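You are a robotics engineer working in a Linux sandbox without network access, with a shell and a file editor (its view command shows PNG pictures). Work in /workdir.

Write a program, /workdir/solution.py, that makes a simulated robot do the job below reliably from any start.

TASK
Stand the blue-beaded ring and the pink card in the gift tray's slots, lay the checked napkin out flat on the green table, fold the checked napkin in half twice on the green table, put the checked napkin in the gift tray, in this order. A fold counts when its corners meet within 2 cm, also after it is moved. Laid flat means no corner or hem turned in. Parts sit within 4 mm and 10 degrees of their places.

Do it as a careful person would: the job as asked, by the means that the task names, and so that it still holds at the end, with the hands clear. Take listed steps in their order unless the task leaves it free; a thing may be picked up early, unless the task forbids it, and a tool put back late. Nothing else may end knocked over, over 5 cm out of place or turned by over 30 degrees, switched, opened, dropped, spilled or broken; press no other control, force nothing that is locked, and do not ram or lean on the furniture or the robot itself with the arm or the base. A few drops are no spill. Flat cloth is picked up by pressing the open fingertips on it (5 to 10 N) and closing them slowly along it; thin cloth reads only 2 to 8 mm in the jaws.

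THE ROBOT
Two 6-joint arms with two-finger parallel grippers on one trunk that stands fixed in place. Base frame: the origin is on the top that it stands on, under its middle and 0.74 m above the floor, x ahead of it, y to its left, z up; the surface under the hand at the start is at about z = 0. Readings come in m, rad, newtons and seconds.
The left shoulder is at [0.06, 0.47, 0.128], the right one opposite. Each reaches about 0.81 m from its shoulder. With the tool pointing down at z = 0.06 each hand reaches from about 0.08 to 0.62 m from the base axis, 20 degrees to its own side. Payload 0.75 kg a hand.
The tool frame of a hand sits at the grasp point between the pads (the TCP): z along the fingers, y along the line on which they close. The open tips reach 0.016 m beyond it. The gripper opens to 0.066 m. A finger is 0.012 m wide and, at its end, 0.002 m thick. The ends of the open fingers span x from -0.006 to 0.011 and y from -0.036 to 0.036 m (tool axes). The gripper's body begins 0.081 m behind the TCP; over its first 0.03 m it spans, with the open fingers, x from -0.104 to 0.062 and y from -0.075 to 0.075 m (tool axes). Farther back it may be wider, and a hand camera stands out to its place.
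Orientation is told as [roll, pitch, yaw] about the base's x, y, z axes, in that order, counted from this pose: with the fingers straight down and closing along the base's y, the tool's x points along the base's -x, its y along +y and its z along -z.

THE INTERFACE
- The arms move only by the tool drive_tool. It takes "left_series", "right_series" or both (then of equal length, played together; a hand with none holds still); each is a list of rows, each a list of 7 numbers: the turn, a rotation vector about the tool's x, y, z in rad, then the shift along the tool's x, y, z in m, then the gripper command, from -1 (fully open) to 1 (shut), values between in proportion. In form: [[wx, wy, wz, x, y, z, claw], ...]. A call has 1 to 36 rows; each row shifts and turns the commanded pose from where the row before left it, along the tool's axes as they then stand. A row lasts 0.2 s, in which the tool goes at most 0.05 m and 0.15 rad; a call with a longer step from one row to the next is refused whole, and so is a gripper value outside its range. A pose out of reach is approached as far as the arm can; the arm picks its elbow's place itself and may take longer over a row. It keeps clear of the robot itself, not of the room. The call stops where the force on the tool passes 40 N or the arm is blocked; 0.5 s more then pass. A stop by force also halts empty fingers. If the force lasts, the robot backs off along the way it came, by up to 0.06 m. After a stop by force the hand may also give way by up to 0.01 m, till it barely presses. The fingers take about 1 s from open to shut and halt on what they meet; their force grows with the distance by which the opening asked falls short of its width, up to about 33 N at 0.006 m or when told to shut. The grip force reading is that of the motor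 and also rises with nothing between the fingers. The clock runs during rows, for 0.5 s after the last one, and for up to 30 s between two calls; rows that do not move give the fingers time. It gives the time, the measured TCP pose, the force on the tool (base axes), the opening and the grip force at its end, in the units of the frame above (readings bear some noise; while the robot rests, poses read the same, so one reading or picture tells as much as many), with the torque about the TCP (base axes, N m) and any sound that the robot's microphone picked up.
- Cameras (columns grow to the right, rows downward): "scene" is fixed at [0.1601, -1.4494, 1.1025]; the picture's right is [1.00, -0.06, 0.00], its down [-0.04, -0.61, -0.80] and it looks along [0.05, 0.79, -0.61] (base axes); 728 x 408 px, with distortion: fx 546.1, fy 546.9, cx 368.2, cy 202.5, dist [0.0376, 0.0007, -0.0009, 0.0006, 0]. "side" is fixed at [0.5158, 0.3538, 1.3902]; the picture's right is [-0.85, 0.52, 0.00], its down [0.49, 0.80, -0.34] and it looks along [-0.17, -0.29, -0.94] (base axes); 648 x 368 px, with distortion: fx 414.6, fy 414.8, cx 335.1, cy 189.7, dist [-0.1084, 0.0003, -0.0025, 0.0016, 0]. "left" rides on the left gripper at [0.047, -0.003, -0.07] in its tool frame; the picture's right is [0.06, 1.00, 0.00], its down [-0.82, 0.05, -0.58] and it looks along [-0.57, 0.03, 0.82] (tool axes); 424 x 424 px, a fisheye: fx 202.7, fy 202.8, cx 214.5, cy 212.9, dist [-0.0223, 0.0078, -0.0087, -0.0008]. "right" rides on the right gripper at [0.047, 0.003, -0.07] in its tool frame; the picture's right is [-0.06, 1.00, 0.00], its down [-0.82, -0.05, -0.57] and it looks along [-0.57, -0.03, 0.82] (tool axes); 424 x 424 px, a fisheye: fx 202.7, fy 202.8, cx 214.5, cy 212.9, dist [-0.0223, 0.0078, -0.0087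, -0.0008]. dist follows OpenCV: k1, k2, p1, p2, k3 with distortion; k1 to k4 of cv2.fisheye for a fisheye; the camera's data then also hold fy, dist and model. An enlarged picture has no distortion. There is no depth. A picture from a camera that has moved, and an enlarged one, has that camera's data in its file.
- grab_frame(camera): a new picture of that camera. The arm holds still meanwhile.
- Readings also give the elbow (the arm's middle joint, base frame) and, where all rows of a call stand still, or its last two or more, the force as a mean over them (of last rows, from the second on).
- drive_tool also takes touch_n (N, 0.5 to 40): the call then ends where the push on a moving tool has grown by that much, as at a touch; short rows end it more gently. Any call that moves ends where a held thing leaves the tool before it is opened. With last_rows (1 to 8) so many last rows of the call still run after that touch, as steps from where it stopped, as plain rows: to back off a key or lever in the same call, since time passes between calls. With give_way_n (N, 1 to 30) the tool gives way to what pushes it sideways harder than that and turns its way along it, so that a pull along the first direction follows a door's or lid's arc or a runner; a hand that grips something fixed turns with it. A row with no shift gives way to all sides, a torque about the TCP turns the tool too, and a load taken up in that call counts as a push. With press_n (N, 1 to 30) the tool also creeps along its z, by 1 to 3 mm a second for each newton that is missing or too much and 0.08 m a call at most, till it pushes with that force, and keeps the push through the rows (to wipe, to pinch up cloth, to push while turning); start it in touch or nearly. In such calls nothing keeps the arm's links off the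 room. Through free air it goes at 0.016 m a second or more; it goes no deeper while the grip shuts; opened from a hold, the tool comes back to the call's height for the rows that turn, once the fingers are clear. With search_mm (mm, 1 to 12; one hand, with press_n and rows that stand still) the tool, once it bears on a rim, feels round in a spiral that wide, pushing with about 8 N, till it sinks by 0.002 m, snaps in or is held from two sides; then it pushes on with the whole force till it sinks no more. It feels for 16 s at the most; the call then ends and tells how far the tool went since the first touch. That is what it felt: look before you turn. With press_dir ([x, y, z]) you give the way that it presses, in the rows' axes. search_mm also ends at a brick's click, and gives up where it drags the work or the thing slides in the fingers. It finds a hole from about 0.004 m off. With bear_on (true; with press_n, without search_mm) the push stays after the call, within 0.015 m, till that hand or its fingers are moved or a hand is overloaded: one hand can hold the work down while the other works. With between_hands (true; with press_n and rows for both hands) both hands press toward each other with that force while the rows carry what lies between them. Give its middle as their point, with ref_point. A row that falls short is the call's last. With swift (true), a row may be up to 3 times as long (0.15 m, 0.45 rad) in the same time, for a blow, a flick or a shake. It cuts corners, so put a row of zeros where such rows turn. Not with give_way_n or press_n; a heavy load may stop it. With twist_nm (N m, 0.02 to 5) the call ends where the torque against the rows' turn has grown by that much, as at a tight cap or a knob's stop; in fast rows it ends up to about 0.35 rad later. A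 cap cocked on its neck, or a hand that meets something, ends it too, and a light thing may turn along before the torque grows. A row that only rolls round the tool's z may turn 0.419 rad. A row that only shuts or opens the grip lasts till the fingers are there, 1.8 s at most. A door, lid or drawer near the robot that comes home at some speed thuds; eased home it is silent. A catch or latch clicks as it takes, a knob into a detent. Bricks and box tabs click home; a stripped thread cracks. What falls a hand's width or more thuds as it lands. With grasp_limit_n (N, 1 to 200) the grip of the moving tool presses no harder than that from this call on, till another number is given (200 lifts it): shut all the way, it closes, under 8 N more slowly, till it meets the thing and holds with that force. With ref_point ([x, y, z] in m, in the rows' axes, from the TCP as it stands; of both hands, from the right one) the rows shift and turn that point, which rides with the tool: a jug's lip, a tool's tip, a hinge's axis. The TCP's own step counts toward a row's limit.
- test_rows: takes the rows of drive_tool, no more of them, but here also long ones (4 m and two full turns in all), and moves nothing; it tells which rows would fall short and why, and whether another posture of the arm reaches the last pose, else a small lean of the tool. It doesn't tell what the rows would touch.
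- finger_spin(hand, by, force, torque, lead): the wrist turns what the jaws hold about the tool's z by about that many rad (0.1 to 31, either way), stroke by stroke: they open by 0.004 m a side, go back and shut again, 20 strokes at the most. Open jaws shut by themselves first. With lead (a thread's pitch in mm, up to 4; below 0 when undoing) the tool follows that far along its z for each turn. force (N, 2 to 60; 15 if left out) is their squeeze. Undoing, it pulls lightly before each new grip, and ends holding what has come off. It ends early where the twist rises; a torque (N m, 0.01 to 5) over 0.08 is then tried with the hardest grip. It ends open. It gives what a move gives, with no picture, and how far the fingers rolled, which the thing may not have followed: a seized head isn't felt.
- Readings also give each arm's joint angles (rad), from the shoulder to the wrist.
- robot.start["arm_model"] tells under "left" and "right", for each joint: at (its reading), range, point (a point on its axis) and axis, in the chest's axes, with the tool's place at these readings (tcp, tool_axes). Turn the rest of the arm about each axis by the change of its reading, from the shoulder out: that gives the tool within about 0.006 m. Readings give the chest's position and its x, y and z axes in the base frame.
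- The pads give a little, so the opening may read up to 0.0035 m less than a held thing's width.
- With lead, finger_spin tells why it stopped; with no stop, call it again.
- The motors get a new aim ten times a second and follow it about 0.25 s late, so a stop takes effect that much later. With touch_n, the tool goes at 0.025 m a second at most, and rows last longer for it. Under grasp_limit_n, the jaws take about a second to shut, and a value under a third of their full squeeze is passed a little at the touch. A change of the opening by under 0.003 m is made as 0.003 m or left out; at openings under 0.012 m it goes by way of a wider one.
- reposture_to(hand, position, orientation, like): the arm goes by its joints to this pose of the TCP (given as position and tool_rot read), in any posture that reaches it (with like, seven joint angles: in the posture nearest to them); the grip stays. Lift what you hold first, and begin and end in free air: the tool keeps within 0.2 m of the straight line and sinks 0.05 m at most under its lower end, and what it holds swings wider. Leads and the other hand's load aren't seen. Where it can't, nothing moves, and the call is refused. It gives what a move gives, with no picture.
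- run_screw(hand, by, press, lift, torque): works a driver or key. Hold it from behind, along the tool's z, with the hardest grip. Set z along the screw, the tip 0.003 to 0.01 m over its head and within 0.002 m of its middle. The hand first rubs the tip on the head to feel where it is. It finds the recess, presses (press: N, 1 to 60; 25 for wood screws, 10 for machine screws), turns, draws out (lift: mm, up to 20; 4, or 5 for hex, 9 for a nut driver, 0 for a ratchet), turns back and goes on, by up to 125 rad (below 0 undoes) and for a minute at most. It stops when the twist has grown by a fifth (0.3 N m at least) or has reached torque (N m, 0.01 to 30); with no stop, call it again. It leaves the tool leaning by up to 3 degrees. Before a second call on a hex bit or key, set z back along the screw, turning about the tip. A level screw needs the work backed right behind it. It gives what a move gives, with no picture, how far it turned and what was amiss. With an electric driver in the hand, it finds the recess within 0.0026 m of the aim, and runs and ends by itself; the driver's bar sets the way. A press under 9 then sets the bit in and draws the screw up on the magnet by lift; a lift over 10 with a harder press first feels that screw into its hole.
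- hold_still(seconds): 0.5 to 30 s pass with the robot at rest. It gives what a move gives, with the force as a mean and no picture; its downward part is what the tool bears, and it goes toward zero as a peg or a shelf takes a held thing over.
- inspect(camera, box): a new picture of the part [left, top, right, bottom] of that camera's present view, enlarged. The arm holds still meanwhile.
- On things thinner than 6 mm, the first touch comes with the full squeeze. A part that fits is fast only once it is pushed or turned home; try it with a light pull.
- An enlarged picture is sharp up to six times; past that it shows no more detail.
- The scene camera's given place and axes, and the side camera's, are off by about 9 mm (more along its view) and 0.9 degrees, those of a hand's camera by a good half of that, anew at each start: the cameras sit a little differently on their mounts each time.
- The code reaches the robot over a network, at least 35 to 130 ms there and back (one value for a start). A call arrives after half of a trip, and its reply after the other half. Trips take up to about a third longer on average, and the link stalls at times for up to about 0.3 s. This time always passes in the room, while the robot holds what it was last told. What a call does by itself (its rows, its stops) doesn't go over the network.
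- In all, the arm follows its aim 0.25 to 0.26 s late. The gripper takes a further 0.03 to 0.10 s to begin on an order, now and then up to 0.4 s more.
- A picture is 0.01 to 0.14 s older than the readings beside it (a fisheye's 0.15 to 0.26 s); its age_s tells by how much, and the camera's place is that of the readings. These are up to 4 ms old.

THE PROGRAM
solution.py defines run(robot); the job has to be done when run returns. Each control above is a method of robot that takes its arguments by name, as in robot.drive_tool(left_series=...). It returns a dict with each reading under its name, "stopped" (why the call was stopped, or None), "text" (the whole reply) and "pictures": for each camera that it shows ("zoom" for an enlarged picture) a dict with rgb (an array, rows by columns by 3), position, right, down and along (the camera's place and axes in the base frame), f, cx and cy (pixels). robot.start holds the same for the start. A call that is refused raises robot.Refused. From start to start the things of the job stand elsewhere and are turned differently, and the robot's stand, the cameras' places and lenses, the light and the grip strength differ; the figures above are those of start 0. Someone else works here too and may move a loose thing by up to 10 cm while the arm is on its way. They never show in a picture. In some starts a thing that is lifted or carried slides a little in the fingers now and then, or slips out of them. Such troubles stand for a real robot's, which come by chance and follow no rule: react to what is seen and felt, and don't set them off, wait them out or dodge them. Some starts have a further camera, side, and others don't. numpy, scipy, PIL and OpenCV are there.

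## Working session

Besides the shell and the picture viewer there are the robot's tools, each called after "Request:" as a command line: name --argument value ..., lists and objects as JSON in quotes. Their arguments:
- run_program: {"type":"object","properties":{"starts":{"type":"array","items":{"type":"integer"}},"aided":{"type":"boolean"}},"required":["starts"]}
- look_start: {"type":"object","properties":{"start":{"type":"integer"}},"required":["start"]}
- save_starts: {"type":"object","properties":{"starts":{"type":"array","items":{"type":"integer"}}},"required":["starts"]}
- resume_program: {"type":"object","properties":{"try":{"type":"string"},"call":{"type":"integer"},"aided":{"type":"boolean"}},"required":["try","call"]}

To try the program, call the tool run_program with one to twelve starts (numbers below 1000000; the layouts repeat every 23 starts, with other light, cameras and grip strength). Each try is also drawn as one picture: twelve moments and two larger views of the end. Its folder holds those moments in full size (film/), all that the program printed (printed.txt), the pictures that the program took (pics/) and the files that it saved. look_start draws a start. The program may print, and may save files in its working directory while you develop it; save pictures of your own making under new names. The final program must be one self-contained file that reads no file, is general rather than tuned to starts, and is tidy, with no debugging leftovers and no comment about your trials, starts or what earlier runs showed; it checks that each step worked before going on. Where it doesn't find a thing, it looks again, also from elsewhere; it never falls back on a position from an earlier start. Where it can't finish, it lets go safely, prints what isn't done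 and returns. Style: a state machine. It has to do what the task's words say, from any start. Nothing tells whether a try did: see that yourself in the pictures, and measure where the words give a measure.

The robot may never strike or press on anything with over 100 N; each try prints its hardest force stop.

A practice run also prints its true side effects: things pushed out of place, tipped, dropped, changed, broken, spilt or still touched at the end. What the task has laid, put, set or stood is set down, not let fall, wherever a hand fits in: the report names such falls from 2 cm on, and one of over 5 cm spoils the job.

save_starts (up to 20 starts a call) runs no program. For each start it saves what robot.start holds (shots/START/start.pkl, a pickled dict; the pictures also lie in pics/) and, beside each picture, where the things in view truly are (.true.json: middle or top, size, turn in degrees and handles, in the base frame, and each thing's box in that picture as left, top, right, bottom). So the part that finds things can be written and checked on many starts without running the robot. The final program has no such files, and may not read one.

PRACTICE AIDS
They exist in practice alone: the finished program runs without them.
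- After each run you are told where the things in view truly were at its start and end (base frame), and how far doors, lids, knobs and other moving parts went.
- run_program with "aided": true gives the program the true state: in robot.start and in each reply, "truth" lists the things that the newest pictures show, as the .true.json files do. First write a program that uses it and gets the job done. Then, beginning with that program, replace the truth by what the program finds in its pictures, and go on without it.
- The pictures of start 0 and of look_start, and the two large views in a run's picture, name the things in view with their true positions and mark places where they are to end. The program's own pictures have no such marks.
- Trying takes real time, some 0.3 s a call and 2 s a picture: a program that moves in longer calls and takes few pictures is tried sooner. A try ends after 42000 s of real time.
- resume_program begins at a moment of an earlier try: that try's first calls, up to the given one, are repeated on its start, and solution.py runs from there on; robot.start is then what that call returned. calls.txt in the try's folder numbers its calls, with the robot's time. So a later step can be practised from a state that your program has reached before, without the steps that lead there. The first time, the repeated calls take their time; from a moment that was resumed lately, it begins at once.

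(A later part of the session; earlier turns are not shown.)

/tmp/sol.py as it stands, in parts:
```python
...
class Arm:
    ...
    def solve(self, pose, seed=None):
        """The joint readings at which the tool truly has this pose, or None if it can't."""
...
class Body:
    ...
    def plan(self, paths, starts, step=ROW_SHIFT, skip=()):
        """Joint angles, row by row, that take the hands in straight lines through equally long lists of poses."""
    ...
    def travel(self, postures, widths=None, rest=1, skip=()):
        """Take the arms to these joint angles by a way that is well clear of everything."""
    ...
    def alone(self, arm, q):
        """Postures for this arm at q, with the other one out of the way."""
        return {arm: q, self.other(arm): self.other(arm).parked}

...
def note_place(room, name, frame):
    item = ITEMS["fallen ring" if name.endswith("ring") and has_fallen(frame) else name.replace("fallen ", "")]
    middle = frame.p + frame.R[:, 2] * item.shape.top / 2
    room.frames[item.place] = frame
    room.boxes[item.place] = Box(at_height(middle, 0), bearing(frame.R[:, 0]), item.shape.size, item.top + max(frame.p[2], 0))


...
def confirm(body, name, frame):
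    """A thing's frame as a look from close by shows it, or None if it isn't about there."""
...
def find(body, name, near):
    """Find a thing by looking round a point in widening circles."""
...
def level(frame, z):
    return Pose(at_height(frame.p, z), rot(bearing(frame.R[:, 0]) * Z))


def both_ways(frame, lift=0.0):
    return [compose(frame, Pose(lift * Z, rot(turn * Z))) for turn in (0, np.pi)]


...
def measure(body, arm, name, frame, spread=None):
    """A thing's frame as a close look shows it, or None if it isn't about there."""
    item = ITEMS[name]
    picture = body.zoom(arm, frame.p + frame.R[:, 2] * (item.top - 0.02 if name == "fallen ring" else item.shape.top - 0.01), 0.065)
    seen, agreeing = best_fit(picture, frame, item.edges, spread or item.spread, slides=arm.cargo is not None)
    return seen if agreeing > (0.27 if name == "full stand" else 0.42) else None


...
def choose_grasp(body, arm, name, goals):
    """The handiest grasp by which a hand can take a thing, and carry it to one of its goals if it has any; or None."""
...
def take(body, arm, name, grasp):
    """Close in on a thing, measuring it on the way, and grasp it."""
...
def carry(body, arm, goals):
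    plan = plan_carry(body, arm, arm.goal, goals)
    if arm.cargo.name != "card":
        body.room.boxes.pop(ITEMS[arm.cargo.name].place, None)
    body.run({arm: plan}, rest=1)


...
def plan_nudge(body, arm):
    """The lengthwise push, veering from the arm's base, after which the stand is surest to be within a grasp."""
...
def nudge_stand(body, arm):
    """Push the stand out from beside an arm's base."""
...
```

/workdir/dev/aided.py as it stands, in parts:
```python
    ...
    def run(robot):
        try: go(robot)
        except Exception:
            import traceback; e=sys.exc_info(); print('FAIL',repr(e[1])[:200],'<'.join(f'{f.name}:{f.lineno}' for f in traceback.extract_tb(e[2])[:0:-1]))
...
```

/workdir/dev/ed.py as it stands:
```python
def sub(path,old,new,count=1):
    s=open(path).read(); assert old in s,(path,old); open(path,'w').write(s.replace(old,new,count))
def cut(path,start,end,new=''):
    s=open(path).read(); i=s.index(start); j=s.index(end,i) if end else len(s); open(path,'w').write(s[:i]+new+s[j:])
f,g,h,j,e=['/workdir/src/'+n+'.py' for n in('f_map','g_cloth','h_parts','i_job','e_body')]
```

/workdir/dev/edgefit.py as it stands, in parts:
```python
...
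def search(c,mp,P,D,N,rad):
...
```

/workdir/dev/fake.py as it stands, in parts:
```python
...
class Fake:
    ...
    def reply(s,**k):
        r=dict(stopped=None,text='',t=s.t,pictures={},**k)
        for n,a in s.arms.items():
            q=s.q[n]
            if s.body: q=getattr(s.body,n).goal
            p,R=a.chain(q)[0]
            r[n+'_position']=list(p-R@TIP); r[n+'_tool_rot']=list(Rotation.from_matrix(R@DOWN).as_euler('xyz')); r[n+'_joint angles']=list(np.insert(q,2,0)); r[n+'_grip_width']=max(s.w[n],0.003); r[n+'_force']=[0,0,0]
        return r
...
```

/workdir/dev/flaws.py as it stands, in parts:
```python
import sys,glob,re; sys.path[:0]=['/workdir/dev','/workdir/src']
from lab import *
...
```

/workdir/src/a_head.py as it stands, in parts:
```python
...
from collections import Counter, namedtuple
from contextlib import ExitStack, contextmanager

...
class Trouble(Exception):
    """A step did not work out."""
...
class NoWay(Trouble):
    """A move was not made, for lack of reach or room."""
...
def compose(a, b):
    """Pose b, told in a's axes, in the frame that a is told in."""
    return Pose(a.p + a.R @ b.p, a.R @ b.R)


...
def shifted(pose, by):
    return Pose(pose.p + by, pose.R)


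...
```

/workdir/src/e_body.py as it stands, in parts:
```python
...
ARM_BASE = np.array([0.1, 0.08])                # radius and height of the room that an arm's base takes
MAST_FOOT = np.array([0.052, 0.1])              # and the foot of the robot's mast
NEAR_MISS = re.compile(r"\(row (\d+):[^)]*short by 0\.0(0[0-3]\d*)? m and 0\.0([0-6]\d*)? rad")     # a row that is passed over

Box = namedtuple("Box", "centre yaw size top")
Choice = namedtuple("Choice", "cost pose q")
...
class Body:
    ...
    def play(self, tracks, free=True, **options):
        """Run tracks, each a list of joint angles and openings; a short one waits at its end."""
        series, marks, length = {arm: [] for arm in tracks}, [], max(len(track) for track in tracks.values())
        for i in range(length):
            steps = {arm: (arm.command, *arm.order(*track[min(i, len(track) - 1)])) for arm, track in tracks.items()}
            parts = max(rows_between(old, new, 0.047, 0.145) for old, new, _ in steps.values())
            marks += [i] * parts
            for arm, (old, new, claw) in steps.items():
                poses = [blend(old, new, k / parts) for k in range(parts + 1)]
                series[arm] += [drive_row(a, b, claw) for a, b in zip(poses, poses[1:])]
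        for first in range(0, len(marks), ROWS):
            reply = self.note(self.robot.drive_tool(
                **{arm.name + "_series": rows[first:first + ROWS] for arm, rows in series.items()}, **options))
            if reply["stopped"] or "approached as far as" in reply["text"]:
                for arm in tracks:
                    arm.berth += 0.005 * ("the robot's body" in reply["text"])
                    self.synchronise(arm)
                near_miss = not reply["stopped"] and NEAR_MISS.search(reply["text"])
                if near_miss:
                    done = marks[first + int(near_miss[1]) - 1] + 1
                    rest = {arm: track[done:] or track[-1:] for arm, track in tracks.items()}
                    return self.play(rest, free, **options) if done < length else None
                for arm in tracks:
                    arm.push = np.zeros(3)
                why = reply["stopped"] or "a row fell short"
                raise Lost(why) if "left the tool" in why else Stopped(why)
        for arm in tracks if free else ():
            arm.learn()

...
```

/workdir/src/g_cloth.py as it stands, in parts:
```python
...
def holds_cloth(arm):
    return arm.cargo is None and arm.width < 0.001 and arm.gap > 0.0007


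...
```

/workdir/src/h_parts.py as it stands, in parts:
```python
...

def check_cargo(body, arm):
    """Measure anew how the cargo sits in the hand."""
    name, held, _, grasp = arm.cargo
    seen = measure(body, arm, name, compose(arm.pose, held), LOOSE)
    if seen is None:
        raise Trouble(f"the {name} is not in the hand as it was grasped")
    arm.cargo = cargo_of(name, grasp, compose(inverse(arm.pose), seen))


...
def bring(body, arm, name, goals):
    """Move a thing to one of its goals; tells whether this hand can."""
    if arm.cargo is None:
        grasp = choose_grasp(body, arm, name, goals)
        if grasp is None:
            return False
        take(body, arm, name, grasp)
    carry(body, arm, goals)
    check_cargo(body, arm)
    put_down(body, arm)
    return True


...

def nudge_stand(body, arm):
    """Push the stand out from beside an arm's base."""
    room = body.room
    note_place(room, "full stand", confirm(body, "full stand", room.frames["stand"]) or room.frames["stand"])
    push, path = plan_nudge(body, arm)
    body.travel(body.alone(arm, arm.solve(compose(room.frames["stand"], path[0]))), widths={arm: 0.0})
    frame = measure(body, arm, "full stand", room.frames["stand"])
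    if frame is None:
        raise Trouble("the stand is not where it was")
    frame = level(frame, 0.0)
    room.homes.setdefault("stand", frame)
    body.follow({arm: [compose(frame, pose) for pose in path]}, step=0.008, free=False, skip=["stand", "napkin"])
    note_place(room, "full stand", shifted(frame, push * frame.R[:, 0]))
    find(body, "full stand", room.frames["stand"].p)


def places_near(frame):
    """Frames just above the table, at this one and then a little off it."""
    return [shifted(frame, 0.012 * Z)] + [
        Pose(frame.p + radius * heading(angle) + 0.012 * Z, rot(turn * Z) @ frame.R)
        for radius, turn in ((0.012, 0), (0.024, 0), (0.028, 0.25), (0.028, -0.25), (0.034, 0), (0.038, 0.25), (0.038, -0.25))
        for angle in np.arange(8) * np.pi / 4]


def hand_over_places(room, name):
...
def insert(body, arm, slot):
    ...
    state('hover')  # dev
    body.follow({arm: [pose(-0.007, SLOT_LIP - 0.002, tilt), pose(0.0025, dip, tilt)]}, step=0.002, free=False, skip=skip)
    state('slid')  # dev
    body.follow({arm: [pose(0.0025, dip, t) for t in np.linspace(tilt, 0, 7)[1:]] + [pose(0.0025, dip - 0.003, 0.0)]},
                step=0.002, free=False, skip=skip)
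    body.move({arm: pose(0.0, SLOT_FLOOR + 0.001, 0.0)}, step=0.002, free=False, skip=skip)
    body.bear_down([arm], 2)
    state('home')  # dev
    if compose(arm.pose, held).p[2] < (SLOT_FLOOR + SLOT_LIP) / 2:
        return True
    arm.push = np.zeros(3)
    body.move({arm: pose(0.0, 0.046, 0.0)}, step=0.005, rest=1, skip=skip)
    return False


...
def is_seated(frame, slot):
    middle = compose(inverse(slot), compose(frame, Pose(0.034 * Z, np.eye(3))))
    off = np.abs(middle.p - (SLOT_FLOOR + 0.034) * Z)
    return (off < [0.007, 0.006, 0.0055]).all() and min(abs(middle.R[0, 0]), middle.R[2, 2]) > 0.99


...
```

```bash
cd /workdir && cat src/b_arm.py; for s in runs/108_start*; do echo $s; grep -E "==|END|Not done|All done" $s/out.txt | awk '{printf "%s ", $0} END {print ""}' | sed -E 's/\[real [0-9]+\] //g; s/[0-9]+ t([0-9]+) == /\1:/g' | cut -c1-1500; done
```

```text
from a_head import *

# ---------------------------------------------------------------------------- arms


class Arm:
    """One arm: its kinematics, the errors of its readings, and what it was last told."""

    JOINTS = [0, 1, 3, 4, 5, 6]
    # Spread of the errors: joint zeros, place and tilt of the base, place and turn of the camera.
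    SPREAD = np.array([0.03] * 6 + [0.003] * 3 + [0.003] * 2 + [0.006] * 3 + [0.007] * 3)
    STIFFNESS = np.array([200.0, 400.0, 190.0, 50.0, 50.0, 20.0])       # of the joints, N m per rad
    # Balls that enclose the gripper's body and camera: x, y, z from the fingertips, and radius.
    HAND = np.array([[0.045, 0.0, -0.09, 0.025], [-0.09, 0.0, -0.112, 0.022], [-0.045, 0.0, -0.125, 0.035],
                     [0.0, 0.055, -0.12, 0.03], [0.0, -0.055, -0.12, 0.03], [0.0, 0.0, -0.14, 0.045]])
    FINGER = np.array([[-0.005, 0.016, -0.068, 0.026], [-0.003, 0.011, -0.04, 0.018], [-0.001, 0.005, -0.015, 0.011]])
    SOLID = 16                                                          # so many balls come before the fingers'
    NO_BALLS = np.zeros((0, 4))
    # The robot keeps these balls of the hand out of a drum of this radius and height round the arm's base.
    ENVELOPE = np.array([[x, side * y, z, radius] for side in (1, -1) for x, y, z, radius in (
        (-0.006, 0.034, -0.054, 0.023), (-0.067, 0.028, -0.117, 0.022), (0.029, 0.038, -0.102, 0.024))])
    DRUM = np.array([0.117, 0.083])

    def __init__(self, start, name):
        self.name = name
        self.side = 1 if name == "left" else -1
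        model = start["arm_model"][name]
        chest, axes = np.array(start["chest position"]), np.array(start["chest axes"])
        self.zero = np.array(model["at"])[self.JOINTS]
        self.limits = np.array(model["range"])[self.JOINTS]
        self.points = np.array(model["point"])[self.JOINTS] @ axes + chest
        self.axes = unit(np.array(model["axis"])[self.JOINTS] @ axes)
        R = nearest_rotation((np.array(model["tool_axes"]) @ axes).T)
        self.tool = Pose(np.array(model["tcp"]) @ axes + chest + R @ TIP, R)
        self.shoulder = self.points[1]
        self.errors = np.zeros(len(self.SPREAD))
        self.read(start)
        self.mount = compose(inverse(self.reading), camera_pose(start["pictures"][name]))
        self.bias, self.push = np.zeros(6), np.zeros(3)
        self.berth = 0.008                  # that the hand gives the drum
        self.cargo = None                   # the rigid thing in the hand
        self.width = OPEN if self.gap > OPEN - 0.003 else self.gap
        self.take_reading_as_command()

    @contextmanager
    def supposing(self, width):
        """Lets a plan try out other openings and cargo."""
        kept, self.width = (self.width, self.cargo), width
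        try:
            yield
        finally:
            self.width, self.cargo = kept

    def read(self, reply):
        R = Rotation.from_euler("xyz", reply[self.name + "_tool_rot"]).as_matrix() @ DOWN
        self.reading = Pose(reply[self.name + "_position"] + R @ TIP, R)
        self.q = self.joints_of(self.reading, np.array(reply[self.name + "_joint angles"])[self.JOINTS])
        self.gap = reply[self.name + "_grip_width"]
        self.force = np.array(reply.get(self.name + "_mean force", reply[self.name + "_force"]))

    def take_reading_as_command(self):
        self.command, self.goal, self.way = self.reading, self.q, np.zeros(6)

    def chain(self, q):
        """Tool pose, and a point and the direction of each joint's axis, at these joint angles."""
        R, t = np.eye(3), np.zeros(3)
        points, axes = np.empty((6, 3)), np.empty((6, 3))
        for j in range(6):
            points[j], axes[j] = R @ self.points[j] + t, R @ self.axes[j]
            R = R @ rot(self.axes[j] * (q[j] - self.zero[j]))
            t = points[j] - R @ self.points[j]
        return Pose(R @ self.tool.p + t, R @ self.tool.R), points, axes

    def invert(self, pose, seed):
        """Joint angles next to the seed that come nearest to a pose, and by how much they miss it."""
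        q = np.array(seed, float)
        for _ in range(25):
            (p, R), points, axes = self.chain(q)
            miss = np.r_[pose.p - p, 0.2 * rotvec(pose.R @ R.T)]
            if norm(miss) < 1e-6:
                break
            J = np.r_[np.cross(axes, p - points).T, 0.2 * axes.T]
            step = np.linalg.solve(J.T @ J + 1e-6 * np.eye(6), J.T @ miss)
            q += step * min(1.0, 0.5 / np.abs(step).max())
        return q, norm(miss)

    def joints_of(self, reading, seed):
        q, miss = self.invert(reading, seed)
        return q if miss < 1e-4 and np.abs(q - seed).max() < 0.005 else np.array(seed)

    def pose_at(self, q, errors=None):
        """Where the tool truly is when the joints read q."""
        e = self.errors if errors is None else errors
        p, R = self.chain(q + e[:6])[0]
        tilt = rot([e[9], e[10], 0.0])
        return Pose(self.shoulder + tilt @ (p - self.shoulder) + e[6:9], tilt @ R)

    def mount_with(self, errors):
        return Pose(self.mount.p + errors[11:14], rot(errors[14:17]) @ self.mount.R)

    def camera_at(self, q, errors=None):
        e = self.errors if errors is None else errors
        return compose(self.pose_at(q, e), self.mount_with(e))

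    @property
    def parked(self):
        """Joint angles at which the arm is out of the other one's way."""
        return self.solve(self.upright(np.array([0.34, 0.44 * self.side, 0.24]), -0.5 * self.side))

    @property
    def load(self):
        """Balls round the cargo."""
        return self.cargo.balls if self.cargo else self.NO_BALLS

    @property
    def pose(self):
        return self.pose_at(self.q)

    @property
    def aim(self):
        return self.pose_at(self.goal)

    def balls(self, q):
        """Centres and radii of balls that enclose the arm, its fingers and its load."""
        (p, R), points, axes = self.chain(q + self.errors[:6])
        shoulder, elbow, wrist = points[[1, 2, 4]]
        knee = elbow + 0.06 * np.sign(self.axes[1] @ np.cross(self.tool.p - self.shoulder, Z)) * unit(
            np.cross(axes[1], elbow - shoulder))
        finger = self.FINGER + [0, self.width / 2, 0, 0]
        hand = np.r_[self.HAND, finger, finger * [1, -1, 1, 1], self.load]
        centres = np.r_[np.linspace(shoulder, knee, 5)[1:], np.linspace(elbow, wrist, 6), p + hand[:, :3] @ R.T]
        return centres, np.r_[[0.045] * 10, hand[:, 3]]

    def posture_for(self, pose):
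        """A first guess of the joint angles: elbow up, forearm unrolled, wrist bent down."""
        out = pose.p - 0.216 * pose.R[:, 2] - self.shoulder
        sense = self.axes[0, 2]
        q = np.array([sense * bearing(out), 0.0, 1.5, 0.0, 1.5, 0.0])
        R = self.chain(q)[0].R
        swing = np.cross(R[:, 2], pose.R[:, 2])
        R = rot(unit(swing) * np.arctan2(norm(swing), R[:, 2] @ pose.R[:, 2])) @ R
        q[5] = np.sign(self.axes[5] @ self.tool.R[:, 2]) * rotvec(R.T @ pose.R)[2]
        return q

    def solve(self, pose, seed=None):
        """The joint readings at which the tool truly has this pose, or None if it can't."""
        e = self.errors
        untilt = rot([-e[9], -e[10], 0.0])
        ideal = Pose(self.shoulder + untilt @ (pose.p - self.shoulder - e[6:9]), untilt @ pose.R)
        q, miss = self.invert(ideal, self.posture_for(ideal) if seed is None else seed + e[:6])
        q -= e[:6]
        if seed is None:
            q[5] = wrap(q[5])
        return q if miss < 1e-4 and self.margin(q) > 0 else None

    def upright(self, tip, yaw, least=0.0):
        """The pose at a point that leans outward no more than the arm needs to reach it."""
        upper, fore, hand = norm(np.diff([self.shoulder, self.points[2], self.points[4], self.tool.p], axis=0))
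        out, leans = tip - self.shoulder, np.arange(least, 1.75, 0.02)
        far, high = norm(out[:2]) - hand * np.sin(leans), out[2] + hand * np.cos(leans)
        span = np.hypot(far, high)
        dip = np.arccos(np.clip((span ** 2 + fore ** 2 - upper ** 2) / (2 * span * fore), -1, 1))
        bend = np.pi / 2 - leans + np.arctan2(high, far) - dip
        strain = np.maximum(span - upper - fore + 0.036, 0) * 30 + np.maximum(bend - self.limits[4, 1] + 0.2, 0)
        return Pose(np.asarray(tip, float), attitude(yaw, leans[np.argmin(strain + 0.3 * leans)], bearing(out)))

    def margin(self, q):
        """How far a posture is from the joints' ends, a straight elbow, a straight wrist and the arm's base."""
        ends = min((q - self.limits[:, 0]).min(), (self.limits[:, 1] - q).min()) - 0.05
        p, R = self.chain(q)[0]
        base = drum_distance(self.shoulder, self.DRUM, p + self.ENVELOPE[:, :3] @ R.T) - self.ENVELOPE[:, 3]
        return min(ends, q[2] - 0.4, q[4] - 0.2, 20 * (base.min() - self.berth))

    def lead(self, q):
        """By how much the joints' command has to lead them against sag and friction, and to push."""
        (p, _), points, axes = self.chain(q)
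        reach = norm((points[4] - self.shoulder)[:2])
        sag = np.array([0.0, -0.05 * reach, -0.0045, 0.0, -0.0015, 0.0])
        friction = np.array([0.0033, 0.009 + 0.018 * reach, 0.006, 0.0025, 0.003, 0.005])
        return self.bias + sag + self.way * friction + np.cross(axes, p - points) @ self.push / self.STIFFNESS

    def learn(self):
        """At rest in free air: take up a part of what the joints that moved fell short of their goal."""
        short = 0.6 * np.clip(self.goal - self.q, -0.02, 0.02) * (np.abs(self.way) == 1)
        self.bias, self.goal = self.bias + short, self.goal - short

    def order(self, q, width):
        """The pose to command next, so that the joints go to q, and the gripper's value for this width."""
        self.way = np.clip(self.way + (q - self.goal) / 0.001, -1, 1)
        self.goal, self.width = q, width
        self.command = self.chain(q + self.lead(q))[0]
        return self.command, np.clip(1 - 2 * width / OPEN, -1, 1)


def drive_row(old, new, claw):
    shift, turn = compose(inverse(old), new)
    return [float(v) for v in np.r_[rotvec(turn), shift + TIP - turn @ TIP, claw]]


def rows_between(a, b, step, turn):
    """How many rows it takes from one pose to another."""
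    return int(max(1, np.ceil(norm(b.p - a.p) / step), np.ceil(norm(rotvec(b.R @ a.R.T)) / turn)))


def camera_pose(data):
    axes = np.array([data["right"], data["down"], data["along"]], float)
    return Pose(np.array(data["position"], float), nearest_rotation(axes.T))
runs/108_start85
0:survey 34:ring 70:ring 102:card 120:card 142:card 165:card 188:card 209:card 232:card 254:card 277:card 301:card 324:inspect_napkin 328:flatten 362:inspect_napkin 370:flatten 389:inspect_napkin 392:flatten 414:inspect_napkin 417:flatten 454:inspect_napkin 462:flatten 499:inspect_napkin 506:flatten 555:inspect_napkin 560:flatten 599:inspect_napkin 602:flatten 640:inspect_napkin 642:flatten 678:inspect_napkin 683:flatten 720:inspect_napkin 725:flatten 762:inspect_napkin 766:flatten 804:inspect_napkin 809:flatten 873:inspect_napkin 878:flatten 914:inspect_napkin 916:first_fold 945:inspect_napkin 948:flatten 977:inspect_napkin 984:flatten 1019:inspect_napkin 1024:flatten 1057:inspect_napkin 1062:flatten 1100:inspect_napkin 1105:flatten 1141:inspect_napkin 1146:flatten 1182:inspect_napkin Not done: lay the napkin out flat; fold the napkin twice; put the napkin in the tray. END 1192 calls 559 ring [ 452 -270   51] y-90 t0 card [180 417  38] y-123 t2 stand [181 416  13] y-123 t0 block [210 275  15] y-90 t0 open 0.99 top 17 
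runs/108_start86
0:survey 33:ring 70:ring 104:card 128:card 169:check_card 173:stand_back 200:clear_table 236:clear_table 246:inspect_napkin 250:flatten 282:inspect_napkin 290:flatten 330:inspect_napkin 336:flatten 367:inspect_napkin 375:flatten 416:inspect_napkin 418:flatten 463:inspect_napkin 468:flatten 504:inspect_napkin 506:first_fold 535:inspect_napkin 537:place_napkin 552:inspect_napkin 556:to_edge 575:second_fold 604:inspect_napkin 608:place_napkin 627:inspect_napkin 630:stow_napkin 677:inspect_napkin 682:block_back All done. END 712 calls 371 ring [ 452 -270   56] y-90 t10 card [ 452 -389   43] y-90 t0 stand [264 423  13] y-82 t0 block [315 166  15] y-102 t0 open 0.26 top 27 worst 18 [ 374 -254   12] [ 371 -244    9] [ 380 -239    6] [ 379 -238    6] 
runs/108_start87
0:survey 34:ring 58:ring 99:ring 131:card 169:card 211:check_card 215:stand_back 249:clear_table 279:clear_table 287:inspect_napkin 291:flatten 324:inspect_napkin 331:flatten 350:inspect_napkin 357:flatten 398:inspect_napkin 403:flatten 444:inspect_napkin 446:flatten 476:inspect_napkin 485:flatten 518:inspect_napkin 524:flatten 559:inspect_napkin 562:flatten 600:inspect_napkin 605:flatten 641:inspect_napkin 646:flatten 683:inspect_napkin 686:first_fold 713:inspect_napkin 716:place_napkin 732:inspect_napkin 736:to_edge 760:second_fold 790:inspect_napkin 794:flatten 812:inspect_napkin 814:flatten 846:inspect_napkin 855:flatten 875:inspect_napkin 878:flatten 912:inspect_napkin 917:flatten 956:inspect_napkin 959:flatten 987:inspect_napkin 991:flatten 1025:inspect_napkin 1029:flatten 1070:inspect_napkin 1074:flatten 1117:inspect_napkin 1122:flatten 1158:inspect_napkin Not done: lay the napkin out flat; fold the napkin twice; put the napkin in the tray. END 1201 calls 591 ring [ 451 -319   51] y-90 t0 card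 [ 450 -440   43] y90 t0 stand [234 382  13] y-79 t0 block [211 226  16] y-89 t1 open 0.93 top 26 
runs/108_start88
0:survey 33:ring 80:card 104:card 146:check_card 149:stand_back 179:clear_table 209:clear_table 217:inspect_napkin 222:flatten 239:inspect_napkin 245:flatten 265:inspect_napkin 270:flatten 288:inspect_napkin 292:flatten 325:inspect_napkin 333:flatten 378:inspect_napkin 382:flatten 405:inspect_napkin 408:flatten 445:inspect_napkin 448:flatten 477:inspect_napkin 484:flatten 507:inspect_napkin 515:flatten 557:inspect_napkin 559:flatten 599:inspect_napkin 602:flatten 637:inspect_napkin 640:first_fold 668:inspect_napkin 671:place_napkin 686:inspect_napkin 691:to_edge 710:second_fold 741:inspect_napkin 745:flatten 776:inspect_napkin 784:flatten 809:inspect_napkin 812:flatten 858:inspect_napkin 863:flatten 901:inspect_napkin 904:flatten 934:inspect_napkin 938:flatten 972:inspect_napkin 977:flatten 1013:inspect_napkin 1018:flatten 1052:inspect_napkin 1056:flatten 1092:inspect_napkin 1097:flatten 1132:inspect_napkin 1134:first_fold 1161:inspect_napkin 1164:place_napkin 1178:inspect_napkin 1182:to_edge 1201:second_fold 1229:inspect_napkin Not done: lay the napkin out flat; fold the napkin twice; put the napkin in the tray. END 1270 calls 641 ring [ 454 -268   51] y-90 t0 card [ 454 -389   43] y-90 t0 stand [216 324  13] y-57 t0 block [322 155  15] y-90 t0 open 0.26 top 15 worst 16 [ 240 -179    8] [ 230 -172    6] [ 240 -180    1] [ 238 -185    1] 
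runs/108_start89
0:survey 35:ring 70:ring 107:card 138:card 161:card 189:card 232:check_card 236:stand_back 270:clear_table 302:clear_table 311:inspect_napkin 316:flatten 352:inspect_napkin 360:flatten 395:inspect_napkin 403:flatten 439:inspect_napkin 447:flatten 486:inspect_napkin 496:flatten 532:inspect_napkin 535:flatten 573:inspect_napkin 579:flatten 616:inspect_napkin 622:flatten 657:inspect_napkin 660:first_fold 689:inspect_napkin 692:place_napkin 707:inspect_napkin 711:to_edge 731:second_fold 760:inspect_napkin 764:flatten 782:inspect_napkin 785:flatten 817:inspect_napkin 825:flatten 867:inspect_napkin 870:flatten 906:inspect_napkin 910:flatten 949:inspect_napkin 951:flatten 991:inspect_napkin 996:flatten 1033:inspect_napkin 1038:flatten 1063:inspect_napkin 1070:flatten 1106:inspect_napkin 1111:flatten 1147:inspect_napkin 1152:flatten 1187:inspect_napkin Not done: lay the napkin out flat; fold the napkin twice; put the napkin in the tray. END 1226 calls 588 ring [ 453 -270   51] y90 t0 card [ 453 -391   43] y90 t0 stand [203 367  13] y-139 t0 block [258 214  16] y-117 t1 open 0.85 top 16 
runs/108_start90
0:survey 34:ring 73:ring 78:ring 111:ring 145:card 186:card 200:card 226:card 252:card 278:card 302:card 328:card 354:card 380:card 406:inspect_napkin 410:flatten 443:inspect_napkin 451:flatten 483:inspect_napkin 490:flatten 525:inspect_napkin 530:flatten 570:inspect_napkin 575:flatten 615:inspect_napkin 620:flatten 658:inspect_napkin 661:flatten 697:inspect_napkin 702:flatten 738:inspect_napkin 741:first_fold 769:inspect_napkin 772:flatten 806:inspect_napkin 813:flatten 850:inspect_napkin 854:flatten 879:inspect_napkin 882:flatten 914:inspect_napkin 922:flatten 950:inspect_napkin 954:flatten 984:inspect_napkin 991:flatten 1009:inspect_napkin 1015:flatten 1052:inspect_napkin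 1060:flatten 1094:inspect_napkin 1099:flatten 1129:inspect_napkin 1136:flatten 1170:inspect_napkin Not done: lay the napkin out flat; fold the napkin twice; put the napkin in the tray. END 1180 calls 566 ring [ 452 -270   51] y-90 t0 card [218 446  38] y-113 t4 stand [216 447  13] y-113 t0 block [210 275  15] y-90 t0 open 0.76 top 31 
```

```bash
cd /workdir && sed -E 's/\[real [0-9]+\] //g' runs/108_start85/out.txt | awk '/== card/{c++} c>=1&&c<=4' | cut -c1-220 | head -60; echo ......; sed -E 's/\[real [0-9]+\] //g' runs/108_start90/out.txt | awk '/== card/{c++} c>=1&&c<=4' | cut -c1-220 | head -60; grep -h "left the tool" runs/10[0-8]*/calls.txt | head -5 | cut -c1-400
```

```text
65 t102 == card
 68 fit l full stand [-1.4  5.5  2. ] [ 0.   0.  -3.3] q0.59 | full stand [181 416  13] y-123 t0
 70 fit l full stand [ 2.   4.4 -0.2] [ 0.  -0.   0.3] q0.68 | full stand [181 416  13] y-123 t0
card: no way through [[0.18, 0.43, 0.01]]
   at plan:140<follow:148<nudge_stand:387<card:124
72 t120 == card
 79 fit l card [-0.3 -3.1  2.1] [-0.   0.   1.7] q0.57 | card [180 417  38] y-123 t2
 82 fit l full stand [-0.2  0.6  2.2] [ 0.   0.  -0.1] q0.60 | full stand [181 416  13] y-123 t0
 84 fit l full stand [ 2.1  4.5 -1. ] [ 0.  -0.   0.3] q0.68 | full stand [181 416  13] y-123 t0
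card: no way through [[0.18, 0.43, 0.01]]
   at plan:140<follow:148<nudge_stand:387<card:124
86 t142 == card
 93 fit l card [ 1.  -2.1  2.2] [0.  0.  1.6] q0.60 | card [180 417  38] y-123 t2
 96 fit l full stand [0.4 0.2 2.2] [0. 0. 0.] q0.60 | full stand [181 416  13] y-123 t0
 98 fit l full stand [ 1.7  4.4 -0.9] [ 0.  -0.   0.3] q0.68 | full stand [181 416  13] y-123 t0
card: no way through [[0.18, 0.43, 0.01]]
   at plan:140<follow:148<nudge_stand:387<card:124
100 t165 == card
 107 fit l card [-0.  -2.8  1.9] [0.  0.  1.7] q0.59 | card [180 417  38] y-123 t2
 110 fit l full stand [-0.6 -0.1  2.3] [ 0.   0.  -0.1] q0.60 | full stand [181 416  13] y-123 t0
 112 fit l full stand [ 1.5  4.8 -1.1] [ 0.  -0.   0.3] q0.69 | full stand [181 416  13] y-123 t0
card: no way through [[0.18, 0.43, 0.01]]
   at plan:140<follow:148<nudge_stand:387<card:124
......
91 t145 == card
 98 fit l card [ 1.4 -2.8  1.6] [ 0.   0.  -2.2] q0.59 | card [200 405  38] y-114 t2
 101 fit l full stand [-0.3  0.4  1.7] [ 0.   0.  -0.1] q0.59 | full stand [201 405  13] y-114 t0
 103 fit l full stand [ 1.2  5.6 -0.5] [ 0.  -0.  -0.3] q0.65 | full stand [201 405  13] y-114 t0
 111 fit l full stand [-0.2 -2.2  1.1] [-0.  -0.  -1.6] q0.60 | full stand [216 447  13] y-113 t0
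111 t186 == card
 113 fit l full stand [-2.8  2.1 -0.1] [ 0.   0.  -0.2] q0.97 | full stand [216 447  13] y-113 t0
 115 fit l full stand [-0.3  0.5  0.2] [0.  0.  0.1] q0.91 | full stand [216 447  13] y-113 t0
card: no way through [[0.22, 0.48, 0.02]]
   at plan:140<follow:148<take:250<bring:325<card:123
117 t200 == card
 124 fit l card [-2.9  0.   0.8] [-0.  -0.  -1.7] q0.60 | card [218 446  38] y-113 t4
 126 fit l full stand [-1.9  1.8 -0.3] [ 0.   0.  -0.1] q0.97 | full stand [216 447  13] y-113 t0
 128 fit l full stand [-0.3  0.4  0.2] [0. 0. 0.] q0.94 | full stand [216 447  13] y-113 t0
card: no way through [[0.22, 0.47, 0.01]]
   at plan:140<follow:148<take:250<bring:325<card:123
130 t226 == card
 137 fit l card [-0.2 -1.   0.9] [-0.  -0.  -1.6] q0.60 | card [218 446  38] y-113 t4
 139 fit l full stand [-1.9  1.9 -0.3] [ 0.   0.  -0.2] q0.97 | full stand [216 447  13] y-113 t0
 141 fit l full stand [-0.6  0.3  0.3] [0. 0. 0.] q0.94 | full stand [216 447  13] y-113 t0
card: no way through [[0.22, 0.47, 0.01]]
   at plan:140<follow:148<take:250<bring:325<card:123
```

```bash
cd /workdir && cat > /tmp/e1.py <<'EOF'
import sys; sys.path[:0]=['/workdir/dev']
from ed import *
# ---- 5: a stop for a thing that left the tool, while nothing is missing
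sub(e,'''rad")     # a row that is passed over
''','''rad")     # a row that is passed over
SHED = re.compile(r"stopped in row (\\d+)[^:]*: the held thing left")    # and so is this one, if the hands miss nothing
''')
sub(e,'''                near_miss = not reply["stopped"] and NEAR_MISS.search(reply["text"])
                if near_miss:
                    done = marks[first + int(near_miss[1]) - 1] + 1
''','''                missing = any(arm.cargo or (arm.width < 0.001 and arm.gap < THINNEST) for arm in tracks)
                passed = not missing and SHED.search(reply["text"]) if reply["stopped"] else NEAR_MISS.search(reply["text"])
                if passed:
                    done = marks[min(first + int(passed[1]), len(marks)) - 1] + 1
''')
sub(e,'''MAST_FOOT = np.array([0.052, 0.1])              # and the foot of the robot's mast
''','''MAST_FOOT = np.array([0.052, 0.1])              # and the foot of the robot's mast
THINNEST = 0.0007                               # shut jaws that read less hold no cloth
''')
sub(g,"arm.width < 0.001 and arm.gap > 0.0007","arm.width < 0.001 and arm.gap >= THINNEST")
# ---- 6: rigid
sub(h,'''def check_cargo(body, arm):''','''def seize(body, arm, name, goals):
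    """Take a thing so that it can be carried to one of its goals; tells whether this hand has it.

    If a close look shows the chosen grasp to be out of reach, another one is chosen."""
    for _ in range(3):
        grasp = arm.cargo is None and choose_grasp(body, arm, name, goals)
        if not grasp:
            break
        with suppress(NoWay):
            take(body, arm, name, grasp)
    return arm.cargo is not None


def check_cargo(body, arm):''')
sub('/workdir/src/a_head.py','ExitStack, contextmanager','ExitStack, contextmanager, suppress')
sub(h,'''    if arm.cargo is None:
        grasp = choose_grasp(body, arm, name, goals)
        if grasp is None:
            return False
        take(body, arm, name, grasp)
    carry(body, arm, goals)''','''    if not seize(body, arm, name, goals):
        return False
    carry(body, arm, goals)''')
sub(h,'''    if arm.cargo is None:
        grasp = choose_grasp(body, arm, name, both_ways(slot, 0.046))
        if grasp is None:
            return None
        take(body, arm, name, grasp)
''','''    if not seize(body, arm, name, both_ways(slot, 0.046)):
        return None
''')
cut(h,'def nudge_stand','def places_near','''def nudge_stand(body, arm):
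    """Push the stand out from beside an arm's base. If a close look shows the push to be out of reach, it is planned anew."""
    room = body.room
    note_place(room, "full stand", confirm(body, "full stand", room.frames["stand"]) or room.frames["stand"])
    for _ in range(4):
        push, path = plan_nudge(body, arm)
        body.travel(body.alone(arm, arm.solve(compose(room.frames["stand"], path[0]))), widths={arm: 0.0})
        frame = measure(body, arm, "full stand", room.frames["stand"])
        if frame is None:
            raise Trouble("the stand is not where it was")
        frame = level(frame, 0.0)
        note_place(room, "full stand", frame)
        with suppress(NoWay):
            plans = body.plan({arm: [compose(frame, pose) for pose in path]}, {arm: arm.goal}, 0.008, ["stand", "napkin"])
            break
    else:
        raise NoWay("the stand can't be pushed from where it is")
    room.homes.setdefault("stand", frame)
    body.run(plans, free=False)
    note_place(room, "full stand", shifted(frame, push * frame.R[:, 0]))
    find(body, "full stand", room.frames["stand"].p)


''')
sub(h,"if compose(arm.pose, held).p[2] < (SLOT_FLOOR + SLOT_LIP) / 2:","if compose(arm.pose, held).p[2] < SLOT_FLOOR + 0.0045:")
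sub(h,"return (off < [0.007, 0.006, 0.0055]).all() and min(abs(middle.R[0, 0]), middle.R[2, 2]) > 0.99",
      "return (off < [0.007, 0.006, 0.0037]).all() and min(abs(middle.R[0, 0]), middle.R[2, 2]) > np.cos(0.095)")
EOF
python /tmp/e1.py && grep -rh "left the tool" runs/*/out.txt | head -5 | cut -c1-400; ls runs/108_start86 | head -30; cat /tmp/seat.py; sed -n 1,60p dev/aided.py
```

```text
   !! 40 ['stopped in row 6 (left hand): the held thing left the tool; the commanded pose is now the measured one']
   !! 77 ['stopped in row 4 (left hand): the held thing left the tool; the commanded pose is now the measured one']
stopped stopped in row 4 (left hand): the held thing left the tool; the commanded pose is now the measured one
   !! 68 ['stopped in row 13 (left hand): the held thing left the tool; the commanded pose is now the measured one']
stopped stopped in row 13 (left hand): the held thing left the tool; the commanded pose is now the measured one
c000.pkl
c026.pkl
c042.pkl
c068.pkl
c083.pkl
c111.pkl
c113.pkl
c128.pkl
c149.pkl
c159.pkl
c176.pkl
c193.pkl
c210.pkl
c227.pkl
c246.pkl
c266.pkl
c282.pkl
c292.pkl
c299.pkl
c316.pkl
c328.pkl
c354.pkl
calls.txt
film
film.png
out.txt
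pics
printed.txt
solution.py
v
import glob,re,os
for d in sorted(glob.glob('/workdir/runs/0[4-9][0-9]_*')+glob.glob('/workdir/runs/10*')):
    if not os.path.exists(d+'/out.txt'): continue
    L=open(d+'/out.txt').read().split('\n')
    for i,l in enumerate(L):
        m=re.match(r' \d+ home (\[.*?\]) (\[.*?\])',l)
        if m:
            f=[x for x in L[i+1:i+7] if ' fit r ring' in x or ' fit r card' in x]
            nx=[x for x in L[i+1:i+8] if '==' in x]
            f=f[1] if len(f)>1 and 'ring' in f[1] else f[0] if f else ''
            print(d[14:].replace('_start','/'),'home z',m[1].strip('[]').split()[-1],re.sub(r'\s+',' ',f[11:]))
from harness import *
from e_body import *
def room_from_truth(b,d):
    for k in ('blue-beaded ring','pink card','ring block','card stand','gift tray'):
        t=d.truth.get(k)
        if t: b.room.boxes[k]=Box(np.array(t['centre']),np.radians(t['yaw']),t['size'][:2],t['foot_top_z'][1])
def boot(robot):
    d=begin(robot); b=d.body=Body(d)
    fake=type(robot).__name__=='Fake'
    if fake: robot.body=b; sys.stdout=sys.__stdout__
    for a in b.arms: b.synchronise(a)
    pics=survey(b)
    if fake:
        t=d.truth['green table_top']['top']; table=np.array([0,0.745,t[1]+0.62,0.08,0.62-t[1]]); tray=np.r_[d.truth['gift tray']['centre'][:2],0]; m=0
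    else:
        tray=guess_tray(pics); table,tray,m=calibrate(b.arms,pics,tray)
    for a in b.arms: b.greens[a]=np.median([p.green for p in pics if p.arm is a],0)
    b.room.table=table; room_from_truth(b,d)
    print(table,tray,m)
    return d,b,pics,tray
def nap(d,tag=''):
    t=d.truth['checked napkin']; print(tag,'t',d.t,'call',d.n,'real',round(time.time()-d.t0),t.get('own_corners'),t.get('lies_open'),t.get('top_z'))
    return np.array(t['own_corners']),np.array(t['centre'])
from g_cloth import *
def draw(tv,truth=None,marks=(),crop=0.27):
    im=np.clip(tv.rgb*[140,160,125],0,255).astype(np.uint8)[...,::-1]; im=cv2.resize(im,None,fx=2,fy=2)
    u=lambda p: tuple(int(round(v)) for v in tv.cells(p)*2+0.5)
    if tv.area:
        o=tv.outline
        for p in o[::2]: cv2.circle(im,u(p),0,(0,255,255),-1)
        for c in tv.corners():
            col=(0,0,255) if c.true>0.45 else (0,0,0); cv2.line(im,u(c.p),u(c.p+0.02*c.outward),col,2)
            cv2.putText(im,str(int(np.degrees(c.angle))),u(c.p+0.025*c.outward),0,0.4,col,1)
        for k,h in enumerate(tv.hems()[:3]):
            col=[(0,128,255),(0,200,0),(200,200,0)][k]
            for g in h.grips: cv2.line(im,u(g.p-BITE/2*heading(g.across)),u(g.p+BITE/2*heading(g.across)),col,2 if k==0 else 1)
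            cv2.putText(im,'%.2f'%h.merit,u((h.grips[0].p+h.grips[1].p)/2),0,0.55,(0,0,0),2); cv2.line(im,u(h.grips[0].p),u(h.grips[1].p),col,1)
        mid=u((o.min(0)+o.max(0))/2)
    else: mid=(im.shape[1]//2,im.shape[0]//2)
    for i,p in enumerate([] if truth is None else truth): cv2.circle(im,u(p),5,(255,0,255),1); cv2.putText(im,str(i),u(p),0,0.45,(255,0,255),1)
    for p in marks: cv2.drawMarker(im,u(p),(0,140,255),0,12,2)
    h=int(crop*1000); return cv2.getRectSubPix(im,(2*h,2*h),mid)[::-1,::-1].copy() if 0 else cv2.getRectSubPix(im,(2*h,2*h),mid)

def logged(d,b,tag,pics,marks=(),**k):
    tv=TopView(pics,b.room,**k); C,c=nap(d,tag) if 'own_corners' in d.truth['checked napkin'] else (None,None)
    os.makedirs('v',exist_ok=True); cv2.imwrite(f'v/{d.n:03d}_{tag}_top.png',draw(tv,C,marks))
    b.robot=None; pickle.dump((b,[(p.arm.name,p.data,p.q,p.width) for p in pics],C),open(f'v/{d.n:03d}_{tag}.pkl','wb')); b.robot=d
    return tv
def load_view(f):
    b,P,C=pickle.load(open(f,'rb')); pics=[]
    for name,data,q,w in P:
        a=getattr(b,name); a.q=q; a.gap=w; pics.append(Picture(a,data,b.greens[a]))
    return b,pics,C
def guarded(go):
    def run(robot):
        try: go(robot)
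        except Exception:
            import traceback; e=sys.exc_info(); print('FAIL',repr(e[1])[:200],'<'.join(f'{f.name}:{f.lineno}' for f in traceback.extract_tb(e[2])[:0:-1]))
    return run
def startno():
```

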